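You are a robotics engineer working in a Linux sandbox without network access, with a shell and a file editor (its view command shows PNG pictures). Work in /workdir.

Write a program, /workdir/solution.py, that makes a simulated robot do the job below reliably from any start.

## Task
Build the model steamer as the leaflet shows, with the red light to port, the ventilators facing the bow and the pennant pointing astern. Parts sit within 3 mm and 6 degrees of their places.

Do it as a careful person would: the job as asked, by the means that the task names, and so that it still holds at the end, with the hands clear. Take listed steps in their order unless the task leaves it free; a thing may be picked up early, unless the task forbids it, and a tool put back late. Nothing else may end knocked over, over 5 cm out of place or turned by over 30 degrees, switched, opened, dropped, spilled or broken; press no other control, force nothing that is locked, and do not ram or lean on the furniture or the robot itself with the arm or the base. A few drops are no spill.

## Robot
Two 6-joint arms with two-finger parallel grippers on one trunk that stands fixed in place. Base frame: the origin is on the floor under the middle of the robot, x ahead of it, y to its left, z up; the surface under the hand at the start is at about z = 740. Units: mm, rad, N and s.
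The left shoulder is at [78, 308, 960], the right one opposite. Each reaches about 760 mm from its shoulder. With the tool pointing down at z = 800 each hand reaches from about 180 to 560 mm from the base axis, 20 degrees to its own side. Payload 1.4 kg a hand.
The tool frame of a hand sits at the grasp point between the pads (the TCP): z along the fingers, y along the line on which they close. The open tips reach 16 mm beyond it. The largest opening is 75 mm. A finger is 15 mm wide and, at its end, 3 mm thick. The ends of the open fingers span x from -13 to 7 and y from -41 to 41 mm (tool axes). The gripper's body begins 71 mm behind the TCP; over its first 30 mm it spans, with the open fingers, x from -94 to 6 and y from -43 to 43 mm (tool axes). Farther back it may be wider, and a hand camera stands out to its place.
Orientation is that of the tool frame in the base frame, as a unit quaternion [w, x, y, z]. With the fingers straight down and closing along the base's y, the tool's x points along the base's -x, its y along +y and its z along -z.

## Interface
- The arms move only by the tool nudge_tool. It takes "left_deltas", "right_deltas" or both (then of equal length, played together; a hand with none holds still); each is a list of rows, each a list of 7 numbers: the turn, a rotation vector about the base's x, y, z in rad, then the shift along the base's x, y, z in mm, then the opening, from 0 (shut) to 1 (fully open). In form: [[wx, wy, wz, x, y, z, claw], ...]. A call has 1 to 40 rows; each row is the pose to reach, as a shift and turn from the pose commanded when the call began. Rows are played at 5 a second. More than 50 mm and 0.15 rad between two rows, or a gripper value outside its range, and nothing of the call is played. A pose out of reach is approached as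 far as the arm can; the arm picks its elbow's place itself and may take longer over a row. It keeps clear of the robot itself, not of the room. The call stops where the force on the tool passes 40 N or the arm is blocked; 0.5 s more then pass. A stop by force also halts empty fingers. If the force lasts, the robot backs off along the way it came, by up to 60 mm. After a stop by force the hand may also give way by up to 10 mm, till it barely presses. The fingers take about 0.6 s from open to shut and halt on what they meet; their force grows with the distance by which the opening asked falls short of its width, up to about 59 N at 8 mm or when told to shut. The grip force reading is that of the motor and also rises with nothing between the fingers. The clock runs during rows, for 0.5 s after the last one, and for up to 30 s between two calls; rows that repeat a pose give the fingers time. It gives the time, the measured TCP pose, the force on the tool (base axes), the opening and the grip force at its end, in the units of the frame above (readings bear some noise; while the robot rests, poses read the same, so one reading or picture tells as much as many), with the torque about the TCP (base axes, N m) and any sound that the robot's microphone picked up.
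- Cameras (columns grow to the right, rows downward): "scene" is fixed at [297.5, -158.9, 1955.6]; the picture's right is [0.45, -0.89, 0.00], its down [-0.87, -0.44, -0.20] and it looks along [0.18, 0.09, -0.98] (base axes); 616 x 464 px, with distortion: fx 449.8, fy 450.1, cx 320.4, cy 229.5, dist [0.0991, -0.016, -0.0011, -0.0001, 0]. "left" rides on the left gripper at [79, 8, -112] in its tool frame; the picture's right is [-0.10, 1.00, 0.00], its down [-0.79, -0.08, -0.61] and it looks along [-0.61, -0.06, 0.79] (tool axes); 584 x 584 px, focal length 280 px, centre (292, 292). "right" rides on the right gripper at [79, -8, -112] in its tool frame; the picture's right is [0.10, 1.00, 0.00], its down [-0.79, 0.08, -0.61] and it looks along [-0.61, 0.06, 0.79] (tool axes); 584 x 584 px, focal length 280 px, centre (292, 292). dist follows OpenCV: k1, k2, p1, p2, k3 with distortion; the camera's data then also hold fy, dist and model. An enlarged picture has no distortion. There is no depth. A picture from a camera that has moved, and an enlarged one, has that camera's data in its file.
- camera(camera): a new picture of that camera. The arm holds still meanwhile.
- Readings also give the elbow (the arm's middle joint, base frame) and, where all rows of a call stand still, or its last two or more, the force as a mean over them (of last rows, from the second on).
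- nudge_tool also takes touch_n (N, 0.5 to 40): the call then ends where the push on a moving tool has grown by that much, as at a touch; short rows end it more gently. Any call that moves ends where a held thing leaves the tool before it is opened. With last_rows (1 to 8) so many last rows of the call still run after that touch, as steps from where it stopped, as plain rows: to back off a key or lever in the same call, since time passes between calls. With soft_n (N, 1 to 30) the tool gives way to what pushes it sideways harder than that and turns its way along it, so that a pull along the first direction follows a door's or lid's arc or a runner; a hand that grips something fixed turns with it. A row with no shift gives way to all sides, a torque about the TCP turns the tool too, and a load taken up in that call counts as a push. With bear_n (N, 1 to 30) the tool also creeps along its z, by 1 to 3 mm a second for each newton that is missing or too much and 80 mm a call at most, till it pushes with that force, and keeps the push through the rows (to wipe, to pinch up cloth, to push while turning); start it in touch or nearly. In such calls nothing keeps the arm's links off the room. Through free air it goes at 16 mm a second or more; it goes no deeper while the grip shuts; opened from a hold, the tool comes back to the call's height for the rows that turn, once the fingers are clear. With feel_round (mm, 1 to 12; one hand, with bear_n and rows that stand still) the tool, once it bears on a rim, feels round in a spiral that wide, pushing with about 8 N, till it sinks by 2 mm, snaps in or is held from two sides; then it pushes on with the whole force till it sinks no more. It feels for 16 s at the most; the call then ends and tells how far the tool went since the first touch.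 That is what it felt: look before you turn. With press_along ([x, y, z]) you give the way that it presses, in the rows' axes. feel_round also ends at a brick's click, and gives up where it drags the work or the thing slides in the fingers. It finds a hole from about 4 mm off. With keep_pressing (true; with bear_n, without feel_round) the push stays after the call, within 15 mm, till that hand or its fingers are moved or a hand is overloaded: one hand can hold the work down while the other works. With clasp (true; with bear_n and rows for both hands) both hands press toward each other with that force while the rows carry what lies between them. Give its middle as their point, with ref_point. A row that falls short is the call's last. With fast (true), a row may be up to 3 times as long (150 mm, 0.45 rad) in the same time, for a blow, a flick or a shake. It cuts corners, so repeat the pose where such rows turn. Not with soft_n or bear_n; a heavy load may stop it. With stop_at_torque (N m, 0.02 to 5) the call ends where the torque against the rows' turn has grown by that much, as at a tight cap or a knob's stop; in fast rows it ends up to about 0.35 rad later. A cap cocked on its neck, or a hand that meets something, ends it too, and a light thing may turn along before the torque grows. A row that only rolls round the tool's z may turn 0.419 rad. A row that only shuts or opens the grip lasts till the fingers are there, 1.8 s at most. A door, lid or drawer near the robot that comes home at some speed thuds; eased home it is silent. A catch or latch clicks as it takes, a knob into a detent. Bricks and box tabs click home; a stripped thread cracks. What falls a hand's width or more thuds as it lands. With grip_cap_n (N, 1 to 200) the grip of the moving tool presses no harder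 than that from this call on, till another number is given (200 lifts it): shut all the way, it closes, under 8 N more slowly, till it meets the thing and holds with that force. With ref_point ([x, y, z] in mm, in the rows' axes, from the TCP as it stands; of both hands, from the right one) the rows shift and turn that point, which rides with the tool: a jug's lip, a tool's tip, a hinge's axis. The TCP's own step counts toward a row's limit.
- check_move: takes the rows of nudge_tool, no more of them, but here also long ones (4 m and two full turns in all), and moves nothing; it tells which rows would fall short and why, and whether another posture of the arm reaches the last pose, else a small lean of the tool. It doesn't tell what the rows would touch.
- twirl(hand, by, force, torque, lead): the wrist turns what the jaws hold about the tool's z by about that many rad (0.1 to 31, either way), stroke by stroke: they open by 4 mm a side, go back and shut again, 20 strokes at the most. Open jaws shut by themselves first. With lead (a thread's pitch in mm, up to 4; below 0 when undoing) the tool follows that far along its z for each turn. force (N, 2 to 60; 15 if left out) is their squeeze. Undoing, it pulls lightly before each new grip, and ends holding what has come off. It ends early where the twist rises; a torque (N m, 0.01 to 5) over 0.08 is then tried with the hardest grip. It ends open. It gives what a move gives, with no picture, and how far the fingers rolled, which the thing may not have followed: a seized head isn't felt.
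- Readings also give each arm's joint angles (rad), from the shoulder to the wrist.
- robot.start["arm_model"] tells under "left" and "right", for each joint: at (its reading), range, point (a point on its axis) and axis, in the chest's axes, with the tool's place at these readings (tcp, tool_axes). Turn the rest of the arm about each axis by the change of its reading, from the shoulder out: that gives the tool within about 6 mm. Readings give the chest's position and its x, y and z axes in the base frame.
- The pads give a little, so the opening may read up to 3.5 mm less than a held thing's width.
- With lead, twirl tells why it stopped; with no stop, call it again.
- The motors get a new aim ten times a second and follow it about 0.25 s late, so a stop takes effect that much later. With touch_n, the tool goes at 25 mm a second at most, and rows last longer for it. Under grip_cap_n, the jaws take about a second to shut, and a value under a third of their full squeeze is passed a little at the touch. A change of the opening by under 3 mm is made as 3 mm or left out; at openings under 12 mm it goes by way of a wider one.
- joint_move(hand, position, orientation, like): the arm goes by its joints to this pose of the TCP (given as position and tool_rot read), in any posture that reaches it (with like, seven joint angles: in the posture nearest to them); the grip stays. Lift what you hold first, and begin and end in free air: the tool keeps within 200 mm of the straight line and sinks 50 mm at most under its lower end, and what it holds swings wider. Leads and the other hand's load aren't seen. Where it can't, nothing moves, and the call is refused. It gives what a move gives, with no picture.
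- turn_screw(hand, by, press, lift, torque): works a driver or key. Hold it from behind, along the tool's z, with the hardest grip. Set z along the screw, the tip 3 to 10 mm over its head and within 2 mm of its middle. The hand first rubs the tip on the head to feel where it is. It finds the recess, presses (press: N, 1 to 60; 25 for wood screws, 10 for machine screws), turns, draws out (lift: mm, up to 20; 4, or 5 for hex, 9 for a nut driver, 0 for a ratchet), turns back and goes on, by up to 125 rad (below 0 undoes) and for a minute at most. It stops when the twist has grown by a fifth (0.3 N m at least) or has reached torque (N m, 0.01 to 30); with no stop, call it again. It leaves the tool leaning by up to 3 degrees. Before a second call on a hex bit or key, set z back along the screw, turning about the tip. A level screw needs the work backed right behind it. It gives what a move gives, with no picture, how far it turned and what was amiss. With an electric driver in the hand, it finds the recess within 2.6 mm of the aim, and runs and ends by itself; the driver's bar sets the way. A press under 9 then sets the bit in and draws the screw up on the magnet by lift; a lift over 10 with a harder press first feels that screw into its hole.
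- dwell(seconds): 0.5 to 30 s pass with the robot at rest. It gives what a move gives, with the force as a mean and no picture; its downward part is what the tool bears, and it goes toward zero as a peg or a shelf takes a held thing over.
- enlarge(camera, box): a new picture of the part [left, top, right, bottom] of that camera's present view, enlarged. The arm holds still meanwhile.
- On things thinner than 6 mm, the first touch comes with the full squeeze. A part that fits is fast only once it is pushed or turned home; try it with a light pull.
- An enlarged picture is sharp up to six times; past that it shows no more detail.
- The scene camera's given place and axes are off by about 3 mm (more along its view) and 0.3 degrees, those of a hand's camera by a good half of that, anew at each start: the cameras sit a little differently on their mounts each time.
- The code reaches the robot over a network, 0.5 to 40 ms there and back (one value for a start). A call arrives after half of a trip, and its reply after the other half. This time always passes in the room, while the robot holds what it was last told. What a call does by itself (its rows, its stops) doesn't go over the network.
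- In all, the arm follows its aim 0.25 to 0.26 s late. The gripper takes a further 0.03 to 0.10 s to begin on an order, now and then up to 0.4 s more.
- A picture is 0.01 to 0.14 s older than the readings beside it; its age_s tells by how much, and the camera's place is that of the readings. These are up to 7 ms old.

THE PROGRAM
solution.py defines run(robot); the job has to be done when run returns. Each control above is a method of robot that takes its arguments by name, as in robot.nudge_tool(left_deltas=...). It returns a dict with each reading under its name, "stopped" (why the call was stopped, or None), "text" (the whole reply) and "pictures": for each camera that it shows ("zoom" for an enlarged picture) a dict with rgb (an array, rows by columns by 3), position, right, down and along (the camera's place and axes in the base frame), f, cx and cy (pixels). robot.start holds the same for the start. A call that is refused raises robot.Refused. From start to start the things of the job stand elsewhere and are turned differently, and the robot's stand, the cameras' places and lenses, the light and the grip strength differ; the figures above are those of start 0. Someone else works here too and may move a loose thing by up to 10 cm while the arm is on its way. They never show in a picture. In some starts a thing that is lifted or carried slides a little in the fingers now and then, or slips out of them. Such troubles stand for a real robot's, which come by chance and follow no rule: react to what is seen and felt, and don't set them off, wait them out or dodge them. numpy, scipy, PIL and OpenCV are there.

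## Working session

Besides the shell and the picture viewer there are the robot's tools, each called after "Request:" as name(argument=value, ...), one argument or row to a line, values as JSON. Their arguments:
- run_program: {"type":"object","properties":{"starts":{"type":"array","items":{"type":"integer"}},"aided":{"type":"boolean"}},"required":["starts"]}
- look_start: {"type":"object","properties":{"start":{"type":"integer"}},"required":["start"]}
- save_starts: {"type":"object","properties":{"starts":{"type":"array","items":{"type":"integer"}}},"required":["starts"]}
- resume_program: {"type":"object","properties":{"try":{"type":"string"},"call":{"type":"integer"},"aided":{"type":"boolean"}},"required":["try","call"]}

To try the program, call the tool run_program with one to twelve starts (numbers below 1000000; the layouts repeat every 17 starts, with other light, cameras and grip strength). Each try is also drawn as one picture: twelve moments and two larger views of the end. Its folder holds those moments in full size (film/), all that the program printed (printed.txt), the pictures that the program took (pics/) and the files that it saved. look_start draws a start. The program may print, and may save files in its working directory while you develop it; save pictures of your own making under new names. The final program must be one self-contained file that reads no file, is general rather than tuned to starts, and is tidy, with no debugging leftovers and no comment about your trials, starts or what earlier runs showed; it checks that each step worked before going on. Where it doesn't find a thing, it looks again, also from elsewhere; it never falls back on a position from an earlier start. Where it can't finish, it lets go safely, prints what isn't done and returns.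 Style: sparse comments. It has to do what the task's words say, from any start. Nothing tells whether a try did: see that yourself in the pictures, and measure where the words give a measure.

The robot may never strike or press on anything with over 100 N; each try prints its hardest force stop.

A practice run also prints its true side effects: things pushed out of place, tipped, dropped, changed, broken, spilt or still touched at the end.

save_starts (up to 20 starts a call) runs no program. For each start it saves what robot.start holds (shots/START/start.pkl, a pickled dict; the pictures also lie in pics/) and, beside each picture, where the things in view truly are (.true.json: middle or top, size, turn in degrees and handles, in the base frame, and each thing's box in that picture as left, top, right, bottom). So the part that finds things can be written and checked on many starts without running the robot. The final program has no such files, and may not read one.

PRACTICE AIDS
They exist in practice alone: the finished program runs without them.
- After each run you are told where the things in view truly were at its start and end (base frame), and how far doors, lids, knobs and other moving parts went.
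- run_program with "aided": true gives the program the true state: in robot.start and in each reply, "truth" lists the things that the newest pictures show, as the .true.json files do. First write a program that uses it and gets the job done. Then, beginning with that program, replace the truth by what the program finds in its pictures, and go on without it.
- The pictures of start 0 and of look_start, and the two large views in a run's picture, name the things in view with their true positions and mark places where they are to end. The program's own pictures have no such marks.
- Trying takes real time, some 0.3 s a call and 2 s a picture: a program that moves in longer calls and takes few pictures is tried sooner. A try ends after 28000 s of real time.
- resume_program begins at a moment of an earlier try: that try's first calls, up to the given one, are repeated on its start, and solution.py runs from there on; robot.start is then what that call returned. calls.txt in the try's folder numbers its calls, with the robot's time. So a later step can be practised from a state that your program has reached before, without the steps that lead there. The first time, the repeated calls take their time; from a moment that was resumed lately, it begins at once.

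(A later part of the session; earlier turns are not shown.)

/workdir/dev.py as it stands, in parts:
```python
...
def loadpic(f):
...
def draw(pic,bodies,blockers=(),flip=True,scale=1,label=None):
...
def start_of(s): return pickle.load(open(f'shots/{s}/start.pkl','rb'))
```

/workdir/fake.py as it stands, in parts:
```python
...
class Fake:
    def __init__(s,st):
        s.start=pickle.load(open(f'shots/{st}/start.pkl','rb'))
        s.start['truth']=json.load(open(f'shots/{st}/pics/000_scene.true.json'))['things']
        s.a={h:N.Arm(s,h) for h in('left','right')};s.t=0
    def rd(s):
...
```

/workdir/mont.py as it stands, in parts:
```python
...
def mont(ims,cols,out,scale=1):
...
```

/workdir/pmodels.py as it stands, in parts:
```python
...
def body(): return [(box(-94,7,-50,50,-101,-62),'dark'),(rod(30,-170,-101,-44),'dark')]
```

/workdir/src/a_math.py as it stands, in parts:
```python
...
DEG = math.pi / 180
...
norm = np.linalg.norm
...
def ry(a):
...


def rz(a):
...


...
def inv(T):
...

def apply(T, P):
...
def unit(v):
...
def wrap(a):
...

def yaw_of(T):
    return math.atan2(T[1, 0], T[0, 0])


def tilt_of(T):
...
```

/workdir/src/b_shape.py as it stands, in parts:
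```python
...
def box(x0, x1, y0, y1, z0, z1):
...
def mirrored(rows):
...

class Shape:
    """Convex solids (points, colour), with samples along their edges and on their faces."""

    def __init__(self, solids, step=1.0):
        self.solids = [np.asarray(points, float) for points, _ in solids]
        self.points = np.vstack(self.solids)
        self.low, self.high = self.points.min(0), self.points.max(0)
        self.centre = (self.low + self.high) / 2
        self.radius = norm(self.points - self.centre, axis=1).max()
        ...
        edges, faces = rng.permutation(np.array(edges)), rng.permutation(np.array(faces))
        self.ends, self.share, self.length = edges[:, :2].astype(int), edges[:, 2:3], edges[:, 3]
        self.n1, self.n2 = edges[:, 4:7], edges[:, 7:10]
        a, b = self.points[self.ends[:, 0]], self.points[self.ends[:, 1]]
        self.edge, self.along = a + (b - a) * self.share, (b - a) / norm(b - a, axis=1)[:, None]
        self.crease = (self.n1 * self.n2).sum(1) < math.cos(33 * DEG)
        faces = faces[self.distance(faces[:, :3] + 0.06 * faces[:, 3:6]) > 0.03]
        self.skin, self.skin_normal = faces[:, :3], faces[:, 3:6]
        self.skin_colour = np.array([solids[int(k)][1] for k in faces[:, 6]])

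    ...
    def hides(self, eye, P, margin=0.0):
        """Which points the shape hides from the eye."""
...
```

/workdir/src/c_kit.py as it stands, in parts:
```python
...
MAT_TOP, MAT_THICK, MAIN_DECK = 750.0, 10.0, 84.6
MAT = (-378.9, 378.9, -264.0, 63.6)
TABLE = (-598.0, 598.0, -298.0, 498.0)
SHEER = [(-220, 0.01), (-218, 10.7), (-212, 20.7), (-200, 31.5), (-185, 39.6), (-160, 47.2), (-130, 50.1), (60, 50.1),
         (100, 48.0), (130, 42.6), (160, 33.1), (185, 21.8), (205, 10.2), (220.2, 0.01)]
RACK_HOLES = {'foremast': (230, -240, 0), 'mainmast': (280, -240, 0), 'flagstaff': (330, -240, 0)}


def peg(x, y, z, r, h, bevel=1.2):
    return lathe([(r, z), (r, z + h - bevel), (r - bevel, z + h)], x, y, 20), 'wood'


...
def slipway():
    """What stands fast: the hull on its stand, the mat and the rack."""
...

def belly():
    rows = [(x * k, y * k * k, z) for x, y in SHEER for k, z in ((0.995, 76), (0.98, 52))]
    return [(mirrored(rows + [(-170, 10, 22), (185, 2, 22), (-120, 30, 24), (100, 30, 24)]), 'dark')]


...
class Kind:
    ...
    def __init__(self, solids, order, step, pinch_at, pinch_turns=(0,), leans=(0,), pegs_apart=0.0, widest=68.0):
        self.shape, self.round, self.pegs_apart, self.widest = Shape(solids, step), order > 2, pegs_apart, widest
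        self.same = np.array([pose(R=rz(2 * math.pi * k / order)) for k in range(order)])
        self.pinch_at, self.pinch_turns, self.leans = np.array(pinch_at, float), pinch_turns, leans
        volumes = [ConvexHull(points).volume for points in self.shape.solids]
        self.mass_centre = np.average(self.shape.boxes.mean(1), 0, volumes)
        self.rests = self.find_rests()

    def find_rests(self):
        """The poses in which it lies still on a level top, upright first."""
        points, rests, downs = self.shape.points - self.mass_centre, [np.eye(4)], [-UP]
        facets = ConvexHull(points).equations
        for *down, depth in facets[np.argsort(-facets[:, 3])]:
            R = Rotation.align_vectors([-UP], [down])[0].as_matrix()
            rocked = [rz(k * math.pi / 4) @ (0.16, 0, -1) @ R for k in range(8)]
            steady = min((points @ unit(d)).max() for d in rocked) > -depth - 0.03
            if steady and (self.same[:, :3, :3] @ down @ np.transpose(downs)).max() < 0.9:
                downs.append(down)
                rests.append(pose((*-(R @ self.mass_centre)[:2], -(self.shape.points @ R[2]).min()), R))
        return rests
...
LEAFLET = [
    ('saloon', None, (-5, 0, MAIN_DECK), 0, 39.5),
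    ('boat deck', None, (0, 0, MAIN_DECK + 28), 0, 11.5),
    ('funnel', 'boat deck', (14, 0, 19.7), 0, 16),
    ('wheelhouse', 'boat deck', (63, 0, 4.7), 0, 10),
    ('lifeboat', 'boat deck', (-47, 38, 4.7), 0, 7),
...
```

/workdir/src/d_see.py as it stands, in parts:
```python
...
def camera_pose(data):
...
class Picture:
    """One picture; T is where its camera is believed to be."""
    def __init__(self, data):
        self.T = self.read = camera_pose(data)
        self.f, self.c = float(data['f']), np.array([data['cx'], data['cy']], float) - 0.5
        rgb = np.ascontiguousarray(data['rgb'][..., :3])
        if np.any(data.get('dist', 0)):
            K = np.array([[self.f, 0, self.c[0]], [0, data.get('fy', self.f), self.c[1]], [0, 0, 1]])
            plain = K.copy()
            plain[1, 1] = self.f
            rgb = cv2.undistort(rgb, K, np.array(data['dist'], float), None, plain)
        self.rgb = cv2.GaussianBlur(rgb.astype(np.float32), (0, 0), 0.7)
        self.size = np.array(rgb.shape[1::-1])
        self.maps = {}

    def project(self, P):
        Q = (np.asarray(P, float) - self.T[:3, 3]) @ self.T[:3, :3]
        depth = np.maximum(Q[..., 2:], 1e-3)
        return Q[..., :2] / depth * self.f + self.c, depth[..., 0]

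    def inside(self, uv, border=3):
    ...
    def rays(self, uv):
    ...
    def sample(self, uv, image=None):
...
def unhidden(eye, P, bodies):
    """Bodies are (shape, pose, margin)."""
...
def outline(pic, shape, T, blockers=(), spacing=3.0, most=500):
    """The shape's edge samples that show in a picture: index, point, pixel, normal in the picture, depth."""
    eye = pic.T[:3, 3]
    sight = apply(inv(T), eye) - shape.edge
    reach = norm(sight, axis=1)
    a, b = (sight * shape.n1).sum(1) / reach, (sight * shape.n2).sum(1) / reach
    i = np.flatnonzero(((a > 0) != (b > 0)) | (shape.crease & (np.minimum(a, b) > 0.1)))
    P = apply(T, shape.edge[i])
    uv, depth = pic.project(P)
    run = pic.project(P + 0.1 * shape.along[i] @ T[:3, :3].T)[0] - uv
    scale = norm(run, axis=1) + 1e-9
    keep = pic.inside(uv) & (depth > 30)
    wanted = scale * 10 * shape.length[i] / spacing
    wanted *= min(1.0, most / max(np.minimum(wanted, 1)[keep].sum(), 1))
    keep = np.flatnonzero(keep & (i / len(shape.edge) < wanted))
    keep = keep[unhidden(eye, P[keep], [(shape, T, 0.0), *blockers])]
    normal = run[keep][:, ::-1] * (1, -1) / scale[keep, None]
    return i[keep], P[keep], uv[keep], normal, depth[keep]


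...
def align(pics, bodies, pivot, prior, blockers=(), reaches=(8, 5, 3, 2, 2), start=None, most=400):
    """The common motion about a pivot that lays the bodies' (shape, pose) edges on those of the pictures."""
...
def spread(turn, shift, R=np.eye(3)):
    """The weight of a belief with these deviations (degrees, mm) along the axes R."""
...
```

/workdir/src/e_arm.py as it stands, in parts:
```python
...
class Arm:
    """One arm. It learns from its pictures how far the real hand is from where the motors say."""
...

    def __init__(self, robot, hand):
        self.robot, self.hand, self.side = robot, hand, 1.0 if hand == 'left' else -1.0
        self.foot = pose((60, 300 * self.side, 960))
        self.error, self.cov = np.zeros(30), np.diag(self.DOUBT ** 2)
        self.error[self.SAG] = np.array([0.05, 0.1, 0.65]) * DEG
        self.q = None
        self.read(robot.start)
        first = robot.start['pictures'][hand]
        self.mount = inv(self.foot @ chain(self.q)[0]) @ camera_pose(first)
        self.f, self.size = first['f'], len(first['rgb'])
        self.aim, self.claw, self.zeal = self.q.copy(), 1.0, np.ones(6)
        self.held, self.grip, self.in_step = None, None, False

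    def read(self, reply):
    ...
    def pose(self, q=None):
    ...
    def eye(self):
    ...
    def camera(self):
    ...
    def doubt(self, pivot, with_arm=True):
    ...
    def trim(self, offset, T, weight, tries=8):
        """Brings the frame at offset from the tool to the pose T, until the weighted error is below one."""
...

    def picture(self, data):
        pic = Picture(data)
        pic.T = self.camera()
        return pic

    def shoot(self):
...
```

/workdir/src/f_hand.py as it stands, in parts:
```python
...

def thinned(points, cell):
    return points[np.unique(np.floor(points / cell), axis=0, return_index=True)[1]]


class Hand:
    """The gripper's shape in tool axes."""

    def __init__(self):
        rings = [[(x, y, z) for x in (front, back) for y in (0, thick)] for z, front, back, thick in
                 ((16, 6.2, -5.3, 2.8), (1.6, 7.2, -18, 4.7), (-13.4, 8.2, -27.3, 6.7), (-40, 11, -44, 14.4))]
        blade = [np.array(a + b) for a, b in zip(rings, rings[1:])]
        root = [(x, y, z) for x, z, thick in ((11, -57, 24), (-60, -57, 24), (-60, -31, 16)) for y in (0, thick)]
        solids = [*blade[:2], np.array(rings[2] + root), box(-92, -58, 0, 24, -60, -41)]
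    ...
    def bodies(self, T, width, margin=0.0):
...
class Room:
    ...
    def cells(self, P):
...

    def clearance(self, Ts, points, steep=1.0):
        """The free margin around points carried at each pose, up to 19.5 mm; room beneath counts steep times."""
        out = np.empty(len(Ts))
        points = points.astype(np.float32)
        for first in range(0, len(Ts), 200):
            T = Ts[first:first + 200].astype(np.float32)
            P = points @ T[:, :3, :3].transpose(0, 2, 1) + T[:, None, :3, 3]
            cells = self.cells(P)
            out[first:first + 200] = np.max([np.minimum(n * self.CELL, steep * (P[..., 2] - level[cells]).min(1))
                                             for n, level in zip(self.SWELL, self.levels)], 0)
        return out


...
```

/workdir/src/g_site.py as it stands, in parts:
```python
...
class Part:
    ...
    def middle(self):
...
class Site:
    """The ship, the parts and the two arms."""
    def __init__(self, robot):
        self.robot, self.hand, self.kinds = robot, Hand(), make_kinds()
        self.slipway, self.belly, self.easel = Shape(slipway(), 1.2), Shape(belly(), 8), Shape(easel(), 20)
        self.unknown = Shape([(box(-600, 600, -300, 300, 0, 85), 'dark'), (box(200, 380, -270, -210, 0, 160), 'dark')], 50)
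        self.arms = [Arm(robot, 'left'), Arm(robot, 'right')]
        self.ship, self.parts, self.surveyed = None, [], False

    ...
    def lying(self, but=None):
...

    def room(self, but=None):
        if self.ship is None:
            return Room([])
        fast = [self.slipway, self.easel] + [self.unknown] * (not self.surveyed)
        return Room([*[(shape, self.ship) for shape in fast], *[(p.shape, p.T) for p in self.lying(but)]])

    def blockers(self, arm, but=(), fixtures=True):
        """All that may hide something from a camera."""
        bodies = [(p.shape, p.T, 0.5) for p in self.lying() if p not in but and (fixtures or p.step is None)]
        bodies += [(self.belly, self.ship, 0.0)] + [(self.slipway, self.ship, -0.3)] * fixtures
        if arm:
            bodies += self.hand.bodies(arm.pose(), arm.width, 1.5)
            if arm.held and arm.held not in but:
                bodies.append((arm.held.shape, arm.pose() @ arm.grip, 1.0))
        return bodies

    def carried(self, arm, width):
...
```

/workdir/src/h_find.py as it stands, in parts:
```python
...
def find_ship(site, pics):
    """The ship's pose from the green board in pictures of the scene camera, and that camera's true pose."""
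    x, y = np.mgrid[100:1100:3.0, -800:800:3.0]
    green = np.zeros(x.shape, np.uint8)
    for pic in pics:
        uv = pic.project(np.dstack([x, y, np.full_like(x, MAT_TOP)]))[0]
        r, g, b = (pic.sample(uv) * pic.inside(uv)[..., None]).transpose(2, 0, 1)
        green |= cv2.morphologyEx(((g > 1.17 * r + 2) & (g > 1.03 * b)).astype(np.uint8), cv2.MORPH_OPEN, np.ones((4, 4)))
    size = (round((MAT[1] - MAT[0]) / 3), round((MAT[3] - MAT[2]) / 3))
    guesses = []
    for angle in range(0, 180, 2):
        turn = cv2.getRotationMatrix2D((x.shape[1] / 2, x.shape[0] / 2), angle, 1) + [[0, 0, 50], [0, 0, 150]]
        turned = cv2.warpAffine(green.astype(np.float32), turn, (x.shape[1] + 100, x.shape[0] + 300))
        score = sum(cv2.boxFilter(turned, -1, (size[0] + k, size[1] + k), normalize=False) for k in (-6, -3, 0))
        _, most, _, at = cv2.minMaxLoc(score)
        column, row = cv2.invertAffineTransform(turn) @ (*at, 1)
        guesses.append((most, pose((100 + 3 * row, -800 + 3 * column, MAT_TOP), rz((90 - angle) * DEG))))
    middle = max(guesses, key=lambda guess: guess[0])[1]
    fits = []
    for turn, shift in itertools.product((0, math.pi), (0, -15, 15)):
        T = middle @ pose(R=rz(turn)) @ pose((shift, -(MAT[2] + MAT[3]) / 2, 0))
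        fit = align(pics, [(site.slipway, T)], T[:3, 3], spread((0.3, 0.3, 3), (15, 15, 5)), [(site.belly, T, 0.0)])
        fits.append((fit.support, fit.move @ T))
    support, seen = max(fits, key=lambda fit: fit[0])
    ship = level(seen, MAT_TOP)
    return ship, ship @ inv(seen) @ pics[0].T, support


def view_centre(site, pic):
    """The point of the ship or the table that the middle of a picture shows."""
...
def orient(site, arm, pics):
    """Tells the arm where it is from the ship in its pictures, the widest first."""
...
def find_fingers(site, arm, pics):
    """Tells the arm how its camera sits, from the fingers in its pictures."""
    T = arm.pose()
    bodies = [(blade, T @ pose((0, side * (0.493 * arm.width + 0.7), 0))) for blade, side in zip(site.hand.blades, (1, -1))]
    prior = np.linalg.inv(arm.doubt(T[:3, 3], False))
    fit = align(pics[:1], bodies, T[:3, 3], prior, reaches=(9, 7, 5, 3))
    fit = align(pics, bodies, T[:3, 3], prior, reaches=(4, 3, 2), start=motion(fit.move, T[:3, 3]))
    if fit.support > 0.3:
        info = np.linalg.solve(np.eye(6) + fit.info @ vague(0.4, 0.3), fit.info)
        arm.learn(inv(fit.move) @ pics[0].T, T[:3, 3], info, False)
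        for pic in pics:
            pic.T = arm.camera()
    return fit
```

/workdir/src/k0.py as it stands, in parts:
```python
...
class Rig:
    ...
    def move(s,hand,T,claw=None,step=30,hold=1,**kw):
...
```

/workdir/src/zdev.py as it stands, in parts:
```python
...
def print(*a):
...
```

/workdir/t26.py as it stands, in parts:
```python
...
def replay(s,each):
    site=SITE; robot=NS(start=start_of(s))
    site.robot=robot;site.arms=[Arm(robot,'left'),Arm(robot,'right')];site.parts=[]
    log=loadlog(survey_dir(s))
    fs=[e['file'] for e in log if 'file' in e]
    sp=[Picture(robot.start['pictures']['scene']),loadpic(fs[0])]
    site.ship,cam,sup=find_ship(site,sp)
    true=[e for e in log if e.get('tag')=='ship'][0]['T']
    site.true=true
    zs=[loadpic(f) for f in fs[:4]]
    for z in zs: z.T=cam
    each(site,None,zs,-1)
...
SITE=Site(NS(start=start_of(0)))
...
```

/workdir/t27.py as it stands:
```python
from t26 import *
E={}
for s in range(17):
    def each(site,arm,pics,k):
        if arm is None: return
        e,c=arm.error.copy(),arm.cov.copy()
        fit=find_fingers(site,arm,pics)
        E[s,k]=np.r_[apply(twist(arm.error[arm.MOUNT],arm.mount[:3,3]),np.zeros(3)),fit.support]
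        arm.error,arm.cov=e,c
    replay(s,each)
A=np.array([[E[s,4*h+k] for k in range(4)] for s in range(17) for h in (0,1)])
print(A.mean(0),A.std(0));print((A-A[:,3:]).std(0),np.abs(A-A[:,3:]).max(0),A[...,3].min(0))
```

```bash
cd /workdir && python3 - <<'EOF'
s=open('src/h_find.py').read()
s=s.replace('from the fingers in its pictures','from the open fingers in its pictures').replace("pose((0, side * (0.493 * arm.width + 0.7), 0))","pose((-0.9, side * (arm.width / 2 + 0.2), -0.6))")
open('src/h_find.py','w').write(s)
EOF
python3 t27.py | head -4; python3 -c "
import pickle
t=pickle.load(open('truth.pkl','rb'))
print(type(t),len(t)); 
for x in t[12]: print(x)
"
```

```text
[[ 0.34 -0.05  0.15  0.85]
 [ 0.3  -0.04  0.31  0.84]
 [ 0.21 -0.05 -0.48  0.63]
 [ 0.36 -0.02 -0.02  0.82]] [[1.3  1.06 1.44 0.02]
<class 'dict'> 17
{'name': 'long saloon', 'centre': [410.0, 305.0, 764.0], 'size': [150.0, 56.0, 28.0], 'yaw': -90.0, 'tilt': 0, 'foot_top_z': [750.0, 778.0]}
{'name': 'boat deck', 'centre': [490.0, -260.0, 768.0], 'size': [170.0, 98.0, 36.0], 'yaw': -90.0, 'tilt': 0, 'foot_top_z': [750.0, 786.0], 'handles': [[490.0, -230.0, 763.0]]}
{'name': 'wheelhouse', 'centre': [553.0, 376.0, 769.0], 'size': [30.0, 44.0, 38.0], 'yaw': 59.0, 'tilt': 0, 'foot_top_z': [750.0, 788.0]}
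{'name': 'stern cabin', 'centre': [414.0, 186.0, 761.0], 'size': [28.0, 44.0, 22.0], 'yaw': -66.0, 'tilt': 0, 'foot_top_z': [750.0, 772.0]}
{'name': 'funnel', 'centre': [601.0, 437.0, 753.0], 'size': [26.0, 26.0, 68.0], 'yaw': 5.0, 'tilt': 90, 'foot_top_z': [735.0, 771.0]}
{'name': 'brass binnacle', 'centre': [558.0, 218.0, 760.0], 'size': [15.0, 15.0, 20.0], 'yaw': 171.0, 'tilt': 0, 'foot_top_z': [750.0, 770.0]}
{'name': 'capstan', 'centre': [635.0, 287.0, 759.0], 'size': [22.0, 21.0, 19.0], 'yaw': 45.0, 'tilt': 0, 'foot_top_z': [750.0, 769.0]}
{'name': 'red side light', 'centre': [415.0, -162.0, 759.0], 'size': [13.0, 13.0, 19.0], 'yaw': -28.0, 'tilt': 0, 'foot_top_z': [750.0, 769.0]}
{'name': 'cowl ventilator', 'centre': [645.0, -292.0, 772.0], 'size': [15.0, 18.0, 44.0], 'yaw': -51.0, 'tilt': 0, 'foot_top_z': [750.0, 794.0]}
{'name': 'lifeboat', 'centre': [442.0, 89.0, 761.0], 'size': [66.0, 20.0, 22.0], 'yaw': -115.0, 'tilt': 0, 'foot_top_z': [750.0, 772.0]}
{'name': 'hatch cover', 'centre': [361.0, -93.0, 757.0], 'size': [34.0, 46.0, 16.0], 'yaw': 165.0, 'tilt': 26, 'foot_top_z': [740.0, 774.0]}
{'name': 'green side light', 'centre': [520.0, -447.0, 749.0], 'size': [13.0, 13.0, 19.0], 'yaw': 76.0, 'tilt': 0, 'foot_top_z': [740.0, 759.0]}
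{'name': 'cowl ventilator', 'centre': [587.0, -315.0, 772.0], 'size': [15.0, 18.0, 44.0], 'yaw': -180.0, 'tilt': 0, 'foot_top_z': [750.0, 794.0]}
{'name': 'lifeboat', 'centre': [502.0, -99.0, 761.0], 'size': [66.0, 20.0, 22.0], 'yaw': 87.0, 'tilt': 0, 'foot_top_z': [750.0, 772.0]}
{'name': 'hatch cover', 'centre': [380.0, 111.0, 758.0], 'size': [34.0, 46.0, 16.0], 'yaw': 89.0, 'tilt': 0, 'foot_top_z': [750.0, 766.0]}
{'name': 'foremast', 'centre': [390.0, -210.0, 826.0], 'size': [14.0, 14.0, 153.0], 'yaw': -90.0, 'tilt': 0, 'foot_top_z': [750.0, 903.0]}
```

```bash
cd /workdir && cat > mkviews.py <<'EOF'
"""localised survey pictures per start -> views/S.pkl"""
from t26 import *
os.makedirs('views',exist_ok=True)
for s in range(17):
    out=[]
    def each(site,arm,pics,k):
        if arm is None:
            out.append(dict(k=k,hand=None,files=[p.file for p in pics],T=pics[0].T));return
        if k%4==0: find_fingers(site,arm,pics)
        orient(site,arm,pics)
        out.append(dict(k=k,hand=arm.hand,files=[p.file for p in pics],T=pics[0].T,tool=arm.pose(),width=arm.width,q=arm.q,error=arm.error.copy(),cov=arm.cov.copy()))
    replay(s,each)
    pickle.dump(dict(ship=SITE.ship,true=SITE.true,views=out),open(f'views/{s}.pkl','wb'))
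EOF
python3 mkviews.py
cat >> dev.py <<'EOF'
NAMES={'long saloon':'saloon','brass binnacle':'binnacle','red side light':'red light','green side light':'green light','cowl ventilator':'ventilator','lookout barrel':'lamp'}
def true_part(site,t):
    name=NAMES.get(t['name'],t['name'])
    if name not in site.kinds: return None
    k=site.kinds[name];R=rz(t['yaw']*DEG)
    p=Part(name,k,pose(np.array(t['centre'])-R@k.shape.centre,R));p.tilt=t['tilt'];p.centre=np.array(t['centre']);return p
def load_views(site,s):
    V=pickle.load(open(f'views/{s}.pkl','rb'));site.ship=V['ship'];fix=V['ship']@inv(V['true'])
    truth=[p for p in (true_part(site,t) for t in pickle.load(open('truth.pkl','rb'))[s]) if p]
    for p in truth: p.T=fix@p.T;p.centre=apply(fix,p.centre)
    for v in V['views']:
        v['pics']=[loadpic(f) for f in v['files']]
        for p in v['pics']: p.T=v['T']
        v['hands']=site.hand.bodies(v['tool'],v['width'],1.5) if v['hand'] else []
    return V['views'],truth
EOF
cat > t29.py <<'EOF'
from dev import *
site=Site(NS(start=start_of(0)))
X,Y=np.mgrid[-590:590:12.,-290:100:12.].reshape(2,-1)
on=(X>MAT[0]+8)&(X<MAT[1]-8)&(Y>MAT[2]+8)&(Y<MAT[3]-8);off=~((X>MAT[0]-20)&(X<MAT[1]+20)&(Y>MAT[2]-20)&(Y<MAT[3]+20))
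def feat(c):
    l=np.log(c+6);return np.stack([l[...,0]-l[...,1],l[...,2]-l[...,1],l.mean(-1)],-1)
S=[]
for s in range(17):
    views,truth=load_views(site,s)
    for v in views:
        bl=[(site.slipway,site.ship,-.3),(site.belly,site.ship,0),*v['hands']]
        for i,pic in enumerate(v['pics']):
            row=[]
            for m,z in((on,0),(off,-10)):
                P=apply(site.ship,np.c_[X[m],Y[m],0*X[m]+z+.3]);uv,d=pic.project(P);k=pic.inside(uv)&(d>30);k[k]=unhidden(pic.T[:3,3],P[k],bl)
                row.append(np.median(feat(pic.sample(uv[k])),0) if k.sum()>20 else np.full(3,np.nan))
            if s in(0,7) and i<2: print(s,v['k'],i,*row)
            for p in truth:
                if p.tilt>3: continue
                fit=align([pic],[(p.shape,p.T)],p.middle(),spread((.3,.3,2),(2,2,.7)),bl,(4,2,2))
                if fit.count<15 or fit.support<.3: continue
                T=fit.move@p.T;P=apply(T,p.shape.skin);n=p.shape.skin_normal@T[:3,:3].T;e=pic.T[:3,3]
                uv,d=pic.project(P);k=np.flatnonzero(pic.inside(uv)&(d>30)&(((e-P)*n).sum(1)>.35*norm(e-P,axis=1)))[:150]
                if pic.f/np.mean(d)<.9 or not len(k): continue
                k=k[unhidden(e,P[k],[(p.shape,T,0),*bl,*[(o.shape,o.T,1) for o in truth if o is not p]])]
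                if len(k): S+=[(s,v['k'],i,p.name,c,nn[2],f,row[0],row[1]) for c,nn,f in zip(p.shape.skin_colour[k],n[k],feat(pic.sample(uv[k])))]
            S.append((s,v['k'],i,'bg','bg',1,row[0],row[0],row[1]))
pickle.dump(S,open('colours.pkl','wb'));print(len(S))
EOF
time python3 t29.py
```

```text
0 -1 0 [-0.25 -0.18  3.98] [ 0.19 -0.37  4.77]
0 -1 1 [-0.27 -0.16  4.  ] [ 0.17 -0.37  4.81]
0 0 0 [-0.28 -0.16  4.19] [ 0.13 -0.27  5.1 ]
0 0 1 [-0.26 -0.17  4.07] [ 0.14 -0.29  4.86]
0 1 0 [-0.29 -0.13  4.2 ] [ 0.13 -0.31  5.05]
0 1 1 [-0.29 -0.13  4.31] [ 0.13 -0.32  4.9 ]
0 2 0 [-0.31 -0.13  4.32] [ 0.1  -0.25  5.22]
0 2 1 [-0.31 -0.12  4.42] [nan nan nan]
0 3 0 [-0.27 -0.18  3.97] [ 0.16 -0.33  4.87]
0 3 1 [nan nan nan] [nan nan nan]
0 4 0 [-0.26 -0.17  4.03] [ 0.16 -0.31  4.84]
0 4 1 [-0.25 -0.19  4.01] [ 0.2  -0.34  4.66]
0 5 0 [-0.23 -0.19  4.07] [ 0.16 -0.33  4.85]
0 5 1 [nan nan nan] [ 0.16 -0.33  4.81]
0 6 0 [-0.26 -0.17  3.98] [ 0.17 -0.33  4.7 ]
0 6 1 [-0.25 -0.17  4.04] [ 0.17 -0.33  4.74]
0 7 0 [-0.27 -0.17  4.  ] [nan nan nan]
0 7 1 [nan nan nan] [nan nan nan]
7 -1 0 [-0.27 -0.17  3.93] [ 0.17 -0.36  4.73]
7 -1 1 [-0.3  -0.15  3.95] [ 0.15 -0.35  4.78]
7 0 0 [-0.31 -0.16  4.  ] [ 0.13 -0.31  4.79]
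7 0 1 [-0.29 -0.17  3.98] [ 0.11 -0.29  4.79]
7 1 0 [-0.33 -0.13  4.08] [ 0.1  -0.3   4.92]
7 1 1 [-0.33 -0.13  4.2 ] [nan nan nan]
7 2 0 [-0.35 -0.13  4.21] [ 0.08 -0.25  5.1 ]
7 2 1 [-0.35 -0.13  4.23] [nan nan nan]
7 3 0 [-0.3  -0.17  4.02] [ 0.16 -0.35  4.64]
7 3 1 [nan nan nan] [nan nan nan]
7 4 0 [-0.3  -0.16  4.23] [ 0.12 -0.31  5.19]
7 4 1 [-0.27 -0.18  4.16] [ 0.18 -0.37  4.7 ]
7 5 0 [-0.26 -0.18  4.23] [ 0.14 -0.34  4.98]
7 5 1 [nan nan nan] [ 0.14 -0.34  5.02]
7 6 0 [-0.29 -0.17  4.18] [ 0.15 -0.33  4.86]
7 6 1 [-0.28 -0.16  4.29] [ 0.15 -0.34  4.94]
7 7 0 [-0.28 -0.17  4.12] [nan nan nan]
7 7 1 [nan nan nan] [nan nan nan]
206512
real	0m30.620s
user	0m30.706s
sys	0m0.604s
```

```bash
cd /workdir && cat > t30.py <<'EOF'
import pickle,numpy as np,collections
np.set_printoptions(suppress=True,precision=2,linewidth=190)
S=pickle.load(open('colours.pkl','rb'))
ref=collections.defaultdict(list)
for s,k,i,n,c,nz,f,m,w in S:
    if n=='bg': ref[s,k//4].append(np.r_[m,w])
ref={k:np.nanmedian(v,0) for k,v in ref.items()}
R=np.array(list(ref.values()));print(R.mean(0),R.std(0));print(np.std(R[:,:3]-R[:,3:],0))
G=collections.defaultdict(list)
for s,k,i,n,c,nz,f,m,w in S:
    if n!='bg': r=ref[s,k//4]-R.mean(0);G[c,n].append(f-(r[:3]+r[3:])/2)
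for k in sorted(G):
    a=np.array(G[k]);print(k,len(a),*[np.percentile(a[:,j],[10,50,90]) for j in range(3)])
EOF
python3 t30.py
```

```text
[-0.24 -0.18  4.11  0.17 -0.35  4.93] [0.05 0.03 0.09 0.03 0.03 0.13]
[0.04 0.02 0.08]
(np.str_('blue'), 'capstan') 12641 [-0.69 -0.43 -0.33] [0.26 0.39 0.43] [3.35 4.38 4.66]
(np.str_('brass'), 'binnacle') 11497 [-0.09  0.11  0.25] [-1.26 -0.98 -0.49] [3.04 3.73 4.79]
(np.str_('brass'), 'green light') 1031 [-0.37  0.15  0.33] [-1.08 -0.82 -0.5 ] [3.24 3.75 4.16]
(np.str_('brass'), 'red light') 1232 [-0.06  0.38  0.78] [-0.87 -0.59 -0.38] [2.96 3.26 3.57]
(np.str_('brown'), 'boat deck') 11808 [0.3  0.39 0.43] [-0.38 -0.33 -0.26] [4.   4.24 4.45]
(np.str_('dark'), 'boat deck') 550 [-0.13 -0.03  0.01] [-0.07 -0.02  0.07] [3.96 4.33 4.69]
(np.str_('dark'), 'funnel') 7381 [-0.07  0.11  0.2 ] [-0.38 -0.24  0.02] [3.17 3.67 4.51]
(np.str_('dark'), 'hatch cover') 3116 [-0.11 -0.07 -0.03] [-0.02  0.02  0.06] [3.72 4.06 4.37]
(np.str_('dark'), 'lamp') 115 [-0.04  0.03  0.05] [-0.14 -0.09 -0.07] [3.91 4.37 4.92]
(np.str_('dark'), 'mainmast') 1453 [-0.06  0.03  0.08] [-0.12 -0.06  0.02] [3.66 3.86 4.09]
(np.str_('dark'), 'saloon') 68 [-0.41 -0.14 -0.  ] [-0.18 -0.01  0.11] [3.18 3.54 4.21]
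(np.str_('dark'), 'stern cabin') 87 [-0.36 -0.08  0.02] [-0.16 -0.1  -0.04] [2.88 3.44 4.2 ]
(np.str_('dark'), 'wheelhouse') 810 [-0.3   0.17  0.35] [-0.41 -0.23  0.03] [3.16 3.55 3.94]
(np.str_('green'), 'green light') 8915 [-1.06 -0.57 -0.01] [-0.85 -0.71 -0.44] [3.54 4.08 4.73]
(np.str_('grey'), 'hatch cover') 25200 [-0.1  -0.07 -0.02] [-0.03  0.01  0.05] [4.07 4.56 4.75]
(np.str_('grey'), 'stern cabin') 11902 [-0.11 -0.08 -0.06] [0.   0.02 0.06] [4.59 4.72 4.85]
(np.str_('orange'), 'lifeboat') 21251 [0.4  0.57 0.63] [-0.63 -0.53 -0.28] [4.4  4.61 4.87]
(np.str_('red'), 'funnel') 1033 [0.39 0.79 1.06] [-0.43 -0.34 -0.2 ] [3.7  4.02 4.5 ]
(np.str_('red'), 'red light') 11553 [0.49 1.2  1.56] [-0.61 -0.3  -0.1 ] [3.19 3.86 4.53]
(np.str_('red'), 'ventilator') 3930 [0.25 0.76 1.13] [-0.71 -0.45 -0.29] [3.45 3.83 4.38]
(np.str_('teak'), 'lifeboat') 2330 [0.12 0.35 0.5 ] [-0.61 -0.43 -0.19] [2.95 3.59 4.06]
(np.str_('teak'), 'mainmast') 532 [0.01 0.43 0.51] [-0.65 -0.55  0.01] [3.56 4.1  4.59]
(np.str_('teak'), 'wheelhouse') 3290 [0.25 0.43 0.51] [-0.68 -0.54 -0.32] [3.5  3.81 4.23]
(np.str_('white'), 'boat deck') 2413 [-0.01  0.02  0.12] [-0.15 -0.07 -0.04] [4.41 5.14 5.3 ]
(np.str_('white'), 'funnel') 1017 [0.06 0.11 0.23] [-0.22 -0.17 -0.11] [4.57 4.8  5.03]
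(np.str_('white'), 'lamp') 989 [0.01 0.05 0.16] [-0.24 -0.13 -0.06] [4.42 4.87 5.38]
(np.str_('white'), 'lifeboat') 1460 [-0.01  0.1   0.34] [-0.28 -0.14 -0.09] [4.04 4.54 4.78]
(np.str_('white'), 'saloon') 13802 [-0.03 -0.    0.01] [-0.08 -0.06 -0.02] [5.05 5.22 5.34]
(np.str_('white'), 'stern cabin') 4107 [-0.04  0.    0.05] [-0.13 -0.1  -0.06] [4.09 4.6  4.97]
(np.str_('white'), 'wheelhouse') 5567 [-0.02  0.01  0.04] [-0.08 -0.06 -0.03] [5.15 5.32 5.45]
(np.str_('wood'), 'boat deck') 775 [0.04 0.12 0.23] [-0.31 -0.23 -0.16] [4.12 4.67 5.06]
(np.str_('wood'), 'wheelhouse') 296 [0.02 0.07 0.14] [-0.31 -0.2  -0.12] [4.66 5.15 5.34]
(np.str_('yellow'), 'foremast') 6799 [0.18 0.26 0.32] [-0.78 -0.71 -0.51] [4.32 4.65 4.93]
(np.str_('yellow'), 'ventilator') 27120 [0.15 0.24 0.31] [-0.84 -0.68 -0.42] [3.88 4.5  5.02]
```

```bash
cd /workdir && python3 - <<'EOF'
s=open('src/b_shape.py').read()
s=s.replace("self.skin_colour = np.array([solids[int(k)][1] for k in faces[:, 6]])","self.skin_colour = np.array([list(COLOURS).index(solids[int(k)][1]) for k in faces[:, 6]])\n        self.patch = (2 * step) ** 2")
s=s.replace('''class Shape:''','''# Usual log(red / green), log(blue / green) and log brightness of each colour, and how much they vary.
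COLOURS = {
    'white': ((0.03, -0.09, 5.1), (0.07, 0.08, 0.45)), 'grey': ((-0.07, 0.01, 4.55), (0.06, 0.06, 0.35)),
    'dark': ((0.0, -0.07, 3.7), (0.12, 0.14, 0.55)), 'blue': ((-0.45, 0.37, 4.2), (0.2, 0.13, 0.55)),
    'brass': ((0.13, -0.92, 3.9), (0.16, 0.27, 0.7)), 'brown': ((0.38, -0.33, 4.24), (0.08, 0.08, 0.3)),
    'green': ((-0.65, -0.68, 4.1), (0.35, 0.18, 0.5)), 'orange': ((0.55, -0.5, 4.6), (0.11, 0.14, 0.3)),
    'red': ((1.05, -0.36, 3.9), (0.33, 0.2, 0.5)), 'teak': ((0.42, -0.54, 3.8), (0.12, 0.14, 0.4)),
    'yellow': ((0.24, -0.7, 4.55), (0.08, 0.13, 0.45)), 'wood': ((0.15, -0.31, 4.95), (0.06, 0.09, 0.3)),
    'shade': ((0.2, -0.42, 4.55), (0.06, 0.07, 0.3)), 'mat': ((-0.26, -0.17, 4.0), (0.07, 0.06, 0.4)),
}


class Shape:''')
open('src/b_shape.py','w').write(s)
EOF
cat > src/i_search.py <<'EOF'


# ---------------------------------------------------------------- searching for the parts


class View:
    """A picture, what hid the table in it, and the odds of each colour against the bare table or mat."""

    def __init__(self, site, pic, hands):
        self.pic, self.hands = pic, hands
        logs = np.log(pic.rgb + 6)
        feature = np.dstack([logs[..., 0] - logs[..., 1], logs[..., 2] - logs[..., 1], logs.mean(2)])
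        like = np.array([-0.5 * (((feature - np.float32(mean)) / np.float32(vary)) ** 2).sum(2) - math.log(np.prod(vary))
                         for mean, vary in COLOURS.values()])
        self.odds = (np.clip(like - np.maximum(like[-3:].max(0), 0.5), -3, 3) * 40).astype(np.int8)
        self.open = np.zeros(pic.size[::-1], np.uint8)
        self.paint(apply(site.ship, box(*TABLE, -10, -10)), 1)
        self.cover([(site.belly, site.ship), (site.easel, site.ship), *[body[:2] for body in hands]])
        self.scale = pic.f / norm(view_centre(site, pic) - pic.T[:3, 3])

    def paint(self, points, value):
        depth = (points - self.pic.T[:3, 3]) @ self.pic.T[:3, 2] - 20
        cut = [(points[i] * depth[j] - points[j] * depth[i]) / (depth[j] - depth[i])
               for i in np.flatnonzero(depth <= 0) for j in np.flatnonzero(depth > 0)]
        points = np.array([*points[depth > 0], *cut])
        if len(points) > 2:
            corners = cv2.convexHull(np.round(self.pic.project(points)[0]).astype(np.int32))
            cv2.fillConvexPoly(self.open, corners, value)
            cv2.polylines(self.open, [corners], True, 0, 3)

    def cover(self, bodies):
        for shape, T in bodies:
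            for points in shape.solids:
                self.paint(apply(T, points), 0)

    def match(self, shape, Ts, chosen):
        """For each pose: the pixels that speak for it less those against, the open pixels, and all its pixels."""
        pic = self.pic
        R = Ts[:, :3, :3].transpose(0, 2, 1)
        P = shape.skin[chosen] @ R + Ts[:, None, :3, 3]
        uv, depth = pic.project(P)
        facing = ((pic.T[:3, 3] - P) * (shape.skin_normal[chosen] @ R)).sum(2)
        area = np.maximum(facing, 0) * pic.f ** 2 / np.maximum(depth, 30) ** 3
        u, v = np.clip(uv + 0.5, 0, pic.size - 1).astype(int).transpose(2, 0, 1)
        seen = area * pic.inside(uv, 0) * self.open[v, u]
        return (seen * self.odds[shape.skin_colour[chosen], v, u]).sum(1) / 120, seen.sum(1), area.sum(1)

    def seeds(self, kind):
        """Pixels around which the kind's colours gather."""
        shares = np.bincount(kind.shape.skin_colour) / len(kind.shape.skin)
        found = np.maximum(self.odds[np.flatnonzero(shares > 0.12)].max(0), 0) * self.open / np.float32(120)
        blur = self.scale * np.sort(kind.shape.high - kind.shape.low)[1] / 2.5
        shrink = max(1, int(blur / 3))
        found = cv2.GaussianBlur(cv2.blur(found, (shrink, shrink))[::shrink, ::shrink], (0, 0), blur / shrink)
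        peaks = np.argwhere((found >= cv2.dilate(found, np.ones((9, 9)))) & (found > 0.15))
        return [(found[v, u], np.array([u, v]) * shrink) for v, u in peaks]


def laid(kind, Rs, places, ground):
    """Poses with these turns, the middle over these places, lowered onto the ground."""
    Ts = np.tile(np.eye(4), (len(Rs), 1, 1))
    Ts[:, :3, :3] = Rs
    Ts[:, :2, 3] = places - (Rs @ kind.shape.centre)[:, :2]
    P = kind.rim @ Rs.transpose(0, 2, 1) + Ts[:, None, :3, 3]
    Ts[:, 2, 3] = (ground.heights.ravel()[ground.cells(P)] - P[..., 2]).max(1)
    return Ts


def guesses(site, view, kind, place, ground):
    """The few poses near a place in which the kind's colours match a view best."""
    shape, chosen = kind.shape, slice(0, 120)
    yaws = np.arange(0, 360, 15) * DEG
    Rs = [rz(a) @ rest[:3, :3] for rest in kind.rests for a in yaws[:1 if kind.round and abs(rest[2, 2]) > 0.99 else None]]
    x, y, _ = apply(inv(site.ship), (*place, 0))
    for distance, outward in ((x - MAT[0], 180), (MAT[1] - x, 0), (y - MAT[2], -90), (MAT[3] - y, 90)):
        if abs(distance) < shape.radius:
            turn = site.ship[:3, :3] @ rz(outward * DEG)
            steepest = min(30 * DEG, 16 / shape.radius)
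            Rs += [turn @ ry(k * steepest) @ turn.T @ rz(a) for k in (0.5, 1) for a in yaws]
    step = 0.25 * shape.radius
    grid = np.array(list(itertools.product((-2, -1, 0, 1, 2), repeat=2))) * step
    Rs, places = np.repeat(Rs, len(grid), 0), np.tile(place + grid, (len(Rs), 1))
    moves = np.array(list(itertools.product((-1, 0, 1), repeat=3)))
    for keep, size in ((30, 0.5), (16, 0.25), (10, 0.12), (10, 0)):
        Ts = laid(kind, Rs, places, ground)
        order = np.argsort(-view.match(shape, Ts, chosen)[0])
        best = []
        for i in order[:1500]:
            if len(best) < keep and not (len(best) and kind.apart(Ts[i], Ts[best]).min() < 0.3 * shape.radius):
                best.append(i)
        if size:
            spins = np.array([rz(m * size * 15 * DEG) for m in moves[:, 2]])
            Rs = (spins @ Rs[best, None]).reshape(-1, 3, 3)
            places = (places[best, None] + moves[:, :2] * size * step).reshape(-1, 2)
    return Ts[best[:4]]


class Find:
    """A pose of a part, refined on the views, and how well they bear it out."""

    def __init__(self, site, views, name, T):
        self.name, kind = name, site.kinds[name]
        shape, self.score, self.sure, self.T = kind.shape, -np.inf, False, T
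        shown = [view.match(shape, T[None], slice(0, 200)) for view in views]
        views = [view for view, (_, seen, whole) in zip(views, shown) if seen[0] > 0.35 * whole[0] > 0]
        views = sorted(views, key=lambda view: -view.pic.f / norm(view.pic.T[:3, 3] - T[:3, 3]))[:4]
        if not views:
            return
        blockers = [*site.blockers(None), *[body for view in views for body in view.hands]]
        middle = apply(T, shape.centre)
        self.fit = align([view.pic for view in views], [(shape, T)], middle, spread((4, 4, 10), (4, 4, 1.5)), blockers,
                         (5, 4, 3, 3), most=150)
        self.T = self.fit.move @ T
        sums = []
        for view in views:
            chosen = np.flatnonzero(~shape.hides(apply(inv(self.T), view.pic.T[:3, 3]), shape.skin[:400]))
            sums.append(view.match(shape, self.T[None], chosen))
        good, seen, whole = np.array(sums)[..., 0].T * shape.patch * max(1, len(shape.skin) / 400)
        self.colour = good.sum() / max(seen.sum(), 1)
        self.score = good.sum() + 20 * self.fit.count * (self.fit.support - 0.35)
        self.sure = self.colour > 0.15 and self.fit.support > 0.42 and (seen / np.maximum(whole, 1)).max() > 0.55


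def candidates(site, views, name, ground):
    kind = site.kinds[name]
    starts, tried = [], []
    if name in RACK_HOLES:
        starts += [site.ship @ pose(RACK_HOLES[name], rz(a * DEG)) for a in range(0, 360, 360 if kind.round else 45)]
    seeds = [(strength * view.scale ** 0.5, view, uv) for view in views for strength, uv in view.seeds(kind)]
    for _, view, uv in sorted(seeds, key=lambda seed: -seed[0]):
        place = ground.hit(view.pic.T[:3, 3], view.pic.rays(uv), min(kind.shape.high - kind.shape.low) / 2)[:2]
        if len(tried) < 6 and all(norm(place - other) > 0.6 * kind.shape.radius + 5 for other in tried):
            tried.append(place)
            starts += list(guesses(site, view, kind, place, ground))
    return [find for find in (Find(site, views, name, T) for T in starts) if find.sure]


def discover(site, views, names):
    """Finds parts of these names in the views, the most evident first; adds them to the site."""
    names = list(names)
    ground = site.room(surveyed=True)
    for view in views:
        view.cover([(site.ship_parts, site.ship), *[(p.shape, p.T) for p in site.lying()]])
    for wanted in (BIG, set(names), set(names)):
        finds = [find for name in set(names) & set(wanted) for find in candidates(site, views, name, ground)]
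        while finds:
            best = max(finds, key=lambda find: find.score)
            part = Part(best.name, site.kinds[best.name], best.T)
            part.find = best
            site.parts.append(part)
            names.remove(best.name)
            for view in views:
                view.cover([(part.shape, part.T)])
            finds = [find for find in finds if find is not best and find.name in names]
            near = [norm(find.T[:3, 3] - part.T[:3, 3]) < 2 * part.shape.radius + 60 for find in finds]
            finds = [Find(site, views, find.name, find.T) if again else find for find, again in zip(finds, near)]
            finds = [find for find in finds if find.sure]
    return names
EOF
python3 - <<'EOF'
s=open('src/c_kit.py').read()
s=s.replace('''        self.rests = self.find_rests()
''','''        self.rests = self.find_rests()
        surface = np.vstack([self.shape.points, self.shape.edge, self.shape.skin])
        self.rim = thinned(surface, self.shape.radius / 3.5)

    def apart(self, T, others):
        """About how far the part's ends would move from one pose to each of the others."""
        centre = self.shape.centre
        shift = norm(others[:, :3, :3] @ centre + others[:, :3, 3] - apply(T, centre), axis=1)
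        turn = norm(others[:, :3, 2] - T[:3, 2], axis=1)
        if not self.round:
            turn += norm(others[:, None, :3, 0] - self.same[:, :3, 0] @ T[:3, :3].T, axis=2).min(1)
        return shift + turn * self.shape.radius
''')
s=s.replace('''

def peg(''','''BIG = ('boat deck', 'saloon')


def peg(''',1).replace("(330, -240, 0)}BIG","(330, -240, 0)}\nBIG")
s=s.replace('''def belly():''','''def trim():
    """The bits that stand fast and have neither the table's colour nor the mat's."""
    rim = [(mirrored([(x, y + 1, MAIN_DECK - h) for x, y in SHEER for h in (6, 7)]), 'dark')]
    return rim + slipway()[:-2] + slipway()[-1:]


def belly():''')
open('src/c_kit.py','w').write(s)
s=open('src/f_hand.py').read()
t=s[s.index("def thinned"):s.index("class Hand")]
s=s.replace(t,'')
s=s.replace('''    def clearance(self''','''    def hit(self, eye, ray, above):
        """Where a ray first comes within a height of what stands below it."""
        P = eye + np.outer(np.arange(40, 900, 1.5), unit(ray))
        below = P[:, 2] < self.heights.ravel()[self.cells(P)] + above
        return P[below.argmax() if below.any() else -1]

    def clearance(self''')
open('src/f_hand.py','w').write(s)
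s=open('src/a_math.py').read()
open('src/a_math.py','w').write(s.replace("def yaw_of",t+"def yaw_of"))
s=open('src/g_site.py').read()
s=s.replace("def room(self, but=None):","def room(self, but=None, surveyed=False):").replace("(not self.surveyed)","(not (self.surveyed or surveyed))")
s=s.replace("        self.arms = [","        self.ship_parts = Shape(trim(), 8)\n        self.arms = [")
open('src/g_site.py','w').write(s)
EOF
cat > t31.py <<'EOF'
from dev import *
site=Site(NS(start=start_of(0)))
for n,k in site.kinds.items(): print(n,len(k.rests),len(k.rim),end='; ')
print()
for s in map(int,sys.argv[1:]):
    V,truth=load_views(site,s);site.parts=[];t=time.time()
    views=[View(site,p,v['hands']) for v in V if v['hand'] for p in v['pics']]
    t1=time.time()-t
    left=discover(site,views,[l[0] for l in LEAFLET])
    print('START',s,'missing',left,'%.0f+%.0fs'%(t1,time.time()-t-t1))
    for p in site.parts:
        f=p.find;c=[q for q in truth if q.name==p.name];msg=''
        if c:
            q=min(c,key=lambda q:norm(q.centre-p.middle()));d=p.middle()-q.centre;dy=0 if p.kind.round else wrap((yaw_of(p.T)-yaw_of(q.T))*len(p.kind.same))/len(p.kind.same)/DEG
            dt=tilt_of(p.T)/DEG-q.tilt
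            msg=f'{d} yaw {dy:.0f} tilt {tilt_of(p.T)/DEG:.0f}/{q.tilt}'+(' <<<<' if norm(d)>4 or abs(dy)>8 or abs(dt)>8 else '')
        else: msg=f'{p.middle()} tilt {tilt_of(p.T)/DEG:.0f}'
        if len(sys.argv)<4 or '<<' in msg or f.colour<.3 or f.fit.support<.5: print(f'  {p.name:12s} col {f.colour:.2f} sup {f.fit.support:.2f} sc {f.score:6.0f} ',msg)
    mont([draw(v['pics'][0],[(p.shape,p.T) for p in site.parts],[*v['hands'],(site.belly,site.ship,0)]) for v in V if v['hand'] and v['k']%4<3],3,'v/a.png')
EOF
python3 t31.py 0
```

```text
saloon 4 64; boat deck 4 26; funnel 3 84; wheelhouse 5 84; lifeboat 3 48; ventilator 9 56; binnacle 3 118; green light 3 80; red light 3 80; capstan 3 115; stern cabin 4 64; hatch cover 4 72; flagstaff 9 34; mainmast 2 28; foremast 2 28; lamp 3 172; 
START 0 missing ['boat deck', 'funnel', 'lifeboat', 'lifeboat', 'ventilator', 'red light', 'flagstaff', 'mainmast', 'foremast', 'lamp'] 3+28s
  saloon       col 0.95 sup 0.65 sc  52820  [-0.74  1.58  8.34] yaw -3 tilt 11/0 <<<<
  hatch cover  col 0.93 sup 0.65 sc  25895  [-0.06  0.73  1.82] yaw -0 tilt 2/0
  hatch cover  col 0.99 sup 0.92 sc  22930  [ 0.78 -0.35 -0.91] yaw -0 tilt 0/0
  stern cabin  col 0.95 sup 0.70 sc  18662  [ 1.39 -0.4  -1.88] yaw 0 tilt 1/0
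  wheelhouse   col 0.75 sup 0.58 sc  15280  [ 2.23  0.94 -3.14] yaw -0 tilt 2/0
  capstan      col 0.76 sup 0.84 sc   4477  [ 0.2   0.01 -0.02] yaw 0 tilt 1/0
  green light  col 0.50 sup 0.77 sc   4212  [-0.65 -0.26  0.75] yaw 0 tilt 1/0
  ventilator   col 0.17 sup 0.72 sc   3428  [-0.37  0.13  0.59] yaw -1 tilt 2/0
  binnacle     col 0.41 sup 0.49 sc   1815  [-0.06  0.31 -0.44] yaw 0 tilt 4/0
```

```bash
cd /workdir && python3 - <<'EOF'
s=open('src/d_see.py').read()
s=s.replace("        self.maps = {}\n","        self.maps, self.hand = {}, []\n")
s=s.replace('''    def project(self, P):''','''    def fingers(self):
        """The hand that rides with the camera, as bodies."""
        return [(shape, self.T @ T, margin) for shape, T, margin in self.hand]

    def project(self, P):''')
s=s.replace("[(shape, T, 0.0), *blockers])]","[(shape, T, 0.0), *pic.fingers(), *blockers])]")
s=s.replace("self.T = self.read = camera_pose(data)","self.T = camera_pose(data)")
open('src/d_see.py','w').write(s)
s=open('src/e_arm.py').read()
s=s.replace('''        pic.T = self.camera()
        return pic''','''        pic.T, pic.hand = self.camera(), self.gripper.bodies(inv(self.eye()), self.width, 1.2)
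        return pic''')
s=s.replace('''def __init__(self, robot, hand):
        self.robot, self.hand, self.side = robot, hand, 1.0 if hand == 'left' else -1.0''','''def __init__(self, robot, hand, gripper):
        self.robot, self.hand, self.gripper, self.side = robot, hand, gripper, 1.0 if hand == 'left' else -1.0''')
open('src/e_arm.py','w').write(s)
s=open('src/g_site.py').read()
s=s.replace("[Arm(robot, 'left'), Arm(robot, 'right')]","[Arm(robot, hand, self.hand) for hand in ('left', 'right')]")
s=s.replace('''        if arm:
            bodies += self.hand.bodies(arm.pose(), arm.width, 1.5)
            if arm.held and arm.held not in but:
                bodies.append((arm.held.shape, arm.pose() @ arm.grip, 1.0))
''','''        if arm and arm.held and arm.held not in but:
            bodies.append((arm.held.shape, arm.pose() @ arm.grip, 1.0))
''')
open('src/g_site.py','w').write(s)
s=open('src/h_find.py').read()
s=s.replace('''    prior = np.linalg.inv(arm.doubt(T[:3, 3], False))
''','''    prior = np.linalg.inv(arm.doubt(T[:3, 3], False))
    for pic in pics:
        pic.hand = []
''').replace('''        for pic in pics:
            pic.T = arm.camera()
    return fit
''','''    for pic in pics:
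        arm.mount_picture(pic)
    return fit
''')
s=s.replace('''    for pic in pics:
        pic.T = arm.camera()
    return arm''','''    for pic in pics:
        arm.mount_picture(pic)
    return arm''')
open('src/h_find.py','w').write(s)
s=open('src/e_arm.py').read()
s=s.replace('''    def picture(self, data):
        pic = Picture(data)
''','''    def picture(self, data):
        return self.mount_picture(Picture(data))

    def mount_picture(self, pic):
''')
open('src/e_arm.py','w').write(s)
s=open('src/i_search.py').read()
s=s.replace("def __init__(self, site, pic, hands):\n        self.pic, self.hands = pic, hands","def __init__(self, site, pic):\n        self.pic = pic")
s=s.replace("for body in hands]","for body in pic.fingers()]")
s=s.replace("        blockers = [*site.blockers(None), *[body for view in views for body in view.hands]]\n","        blockers = site.blockers(None)\n")
open('src/i_search.py','w').write(s)
s=open('dev.py').read()
s=s.replace("        v['hands']=site.hand.bodies(v['tool'],v['width'],1.5) if v['hand'] else []","        v['hands']=[]\n        if v['hand']:\n            for p in v['pics']: p.hand=site.hand.bodies(inv(p.T)@v['tool'],v['width'],1.2)")
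open('dev.py','w').write(s)
s=open('t26.py').read()
open('t26.py','w').write(s.replace("Arm(robot,'left'),Arm(robot,'right')","Arm(robot,'left',site.hand),Arm(robot,'right',site.hand)"))
s=open('fake.py').read()
open('fake.py','w').write(s.replace("N.Arm(s,h)","N.Arm(s,h,None)"))
EOF
sed -i "s/View(site,p,v\['hands'\])/View(site,p)/" t31.py
cat > t32.py <<'EOF'
from dev import *
site=Site(NS(start=start_of(0)))
s=int(sys.argv[1]);V,truth=load_views(site,s)
ims=[]
pal=np.array([(255,255,255),(160,150,150),(60,60,60),(255,80,0),(0,140,160),(50,80,160),(0,220,0),(0,130,255),(0,0,255),(20,60,110),(0,230,255)],'u1')
for k,i in eval(sys.argv[2]):
    v=V[k+1];w=View(site,v['pics'][i]);w.cover([(site.ship_parts,site.ship)])
    o=w.odds[:11];im=pal[o.argmax(0)]*(np.clip(o.max(0),0,120)/120.)[...,None];im[w.open==0]=(60,0,60)
    ims+=[draw(w.pic,[]),im.astype('u1')[::-1,::-1]]
mont(ims,4,'v/a.png',.8)
EOF
python3 t32.py 0 "((0,1),(1,1),(2,2),(5,1),(4,1),(5,0))"
```

```text
(no output)
```

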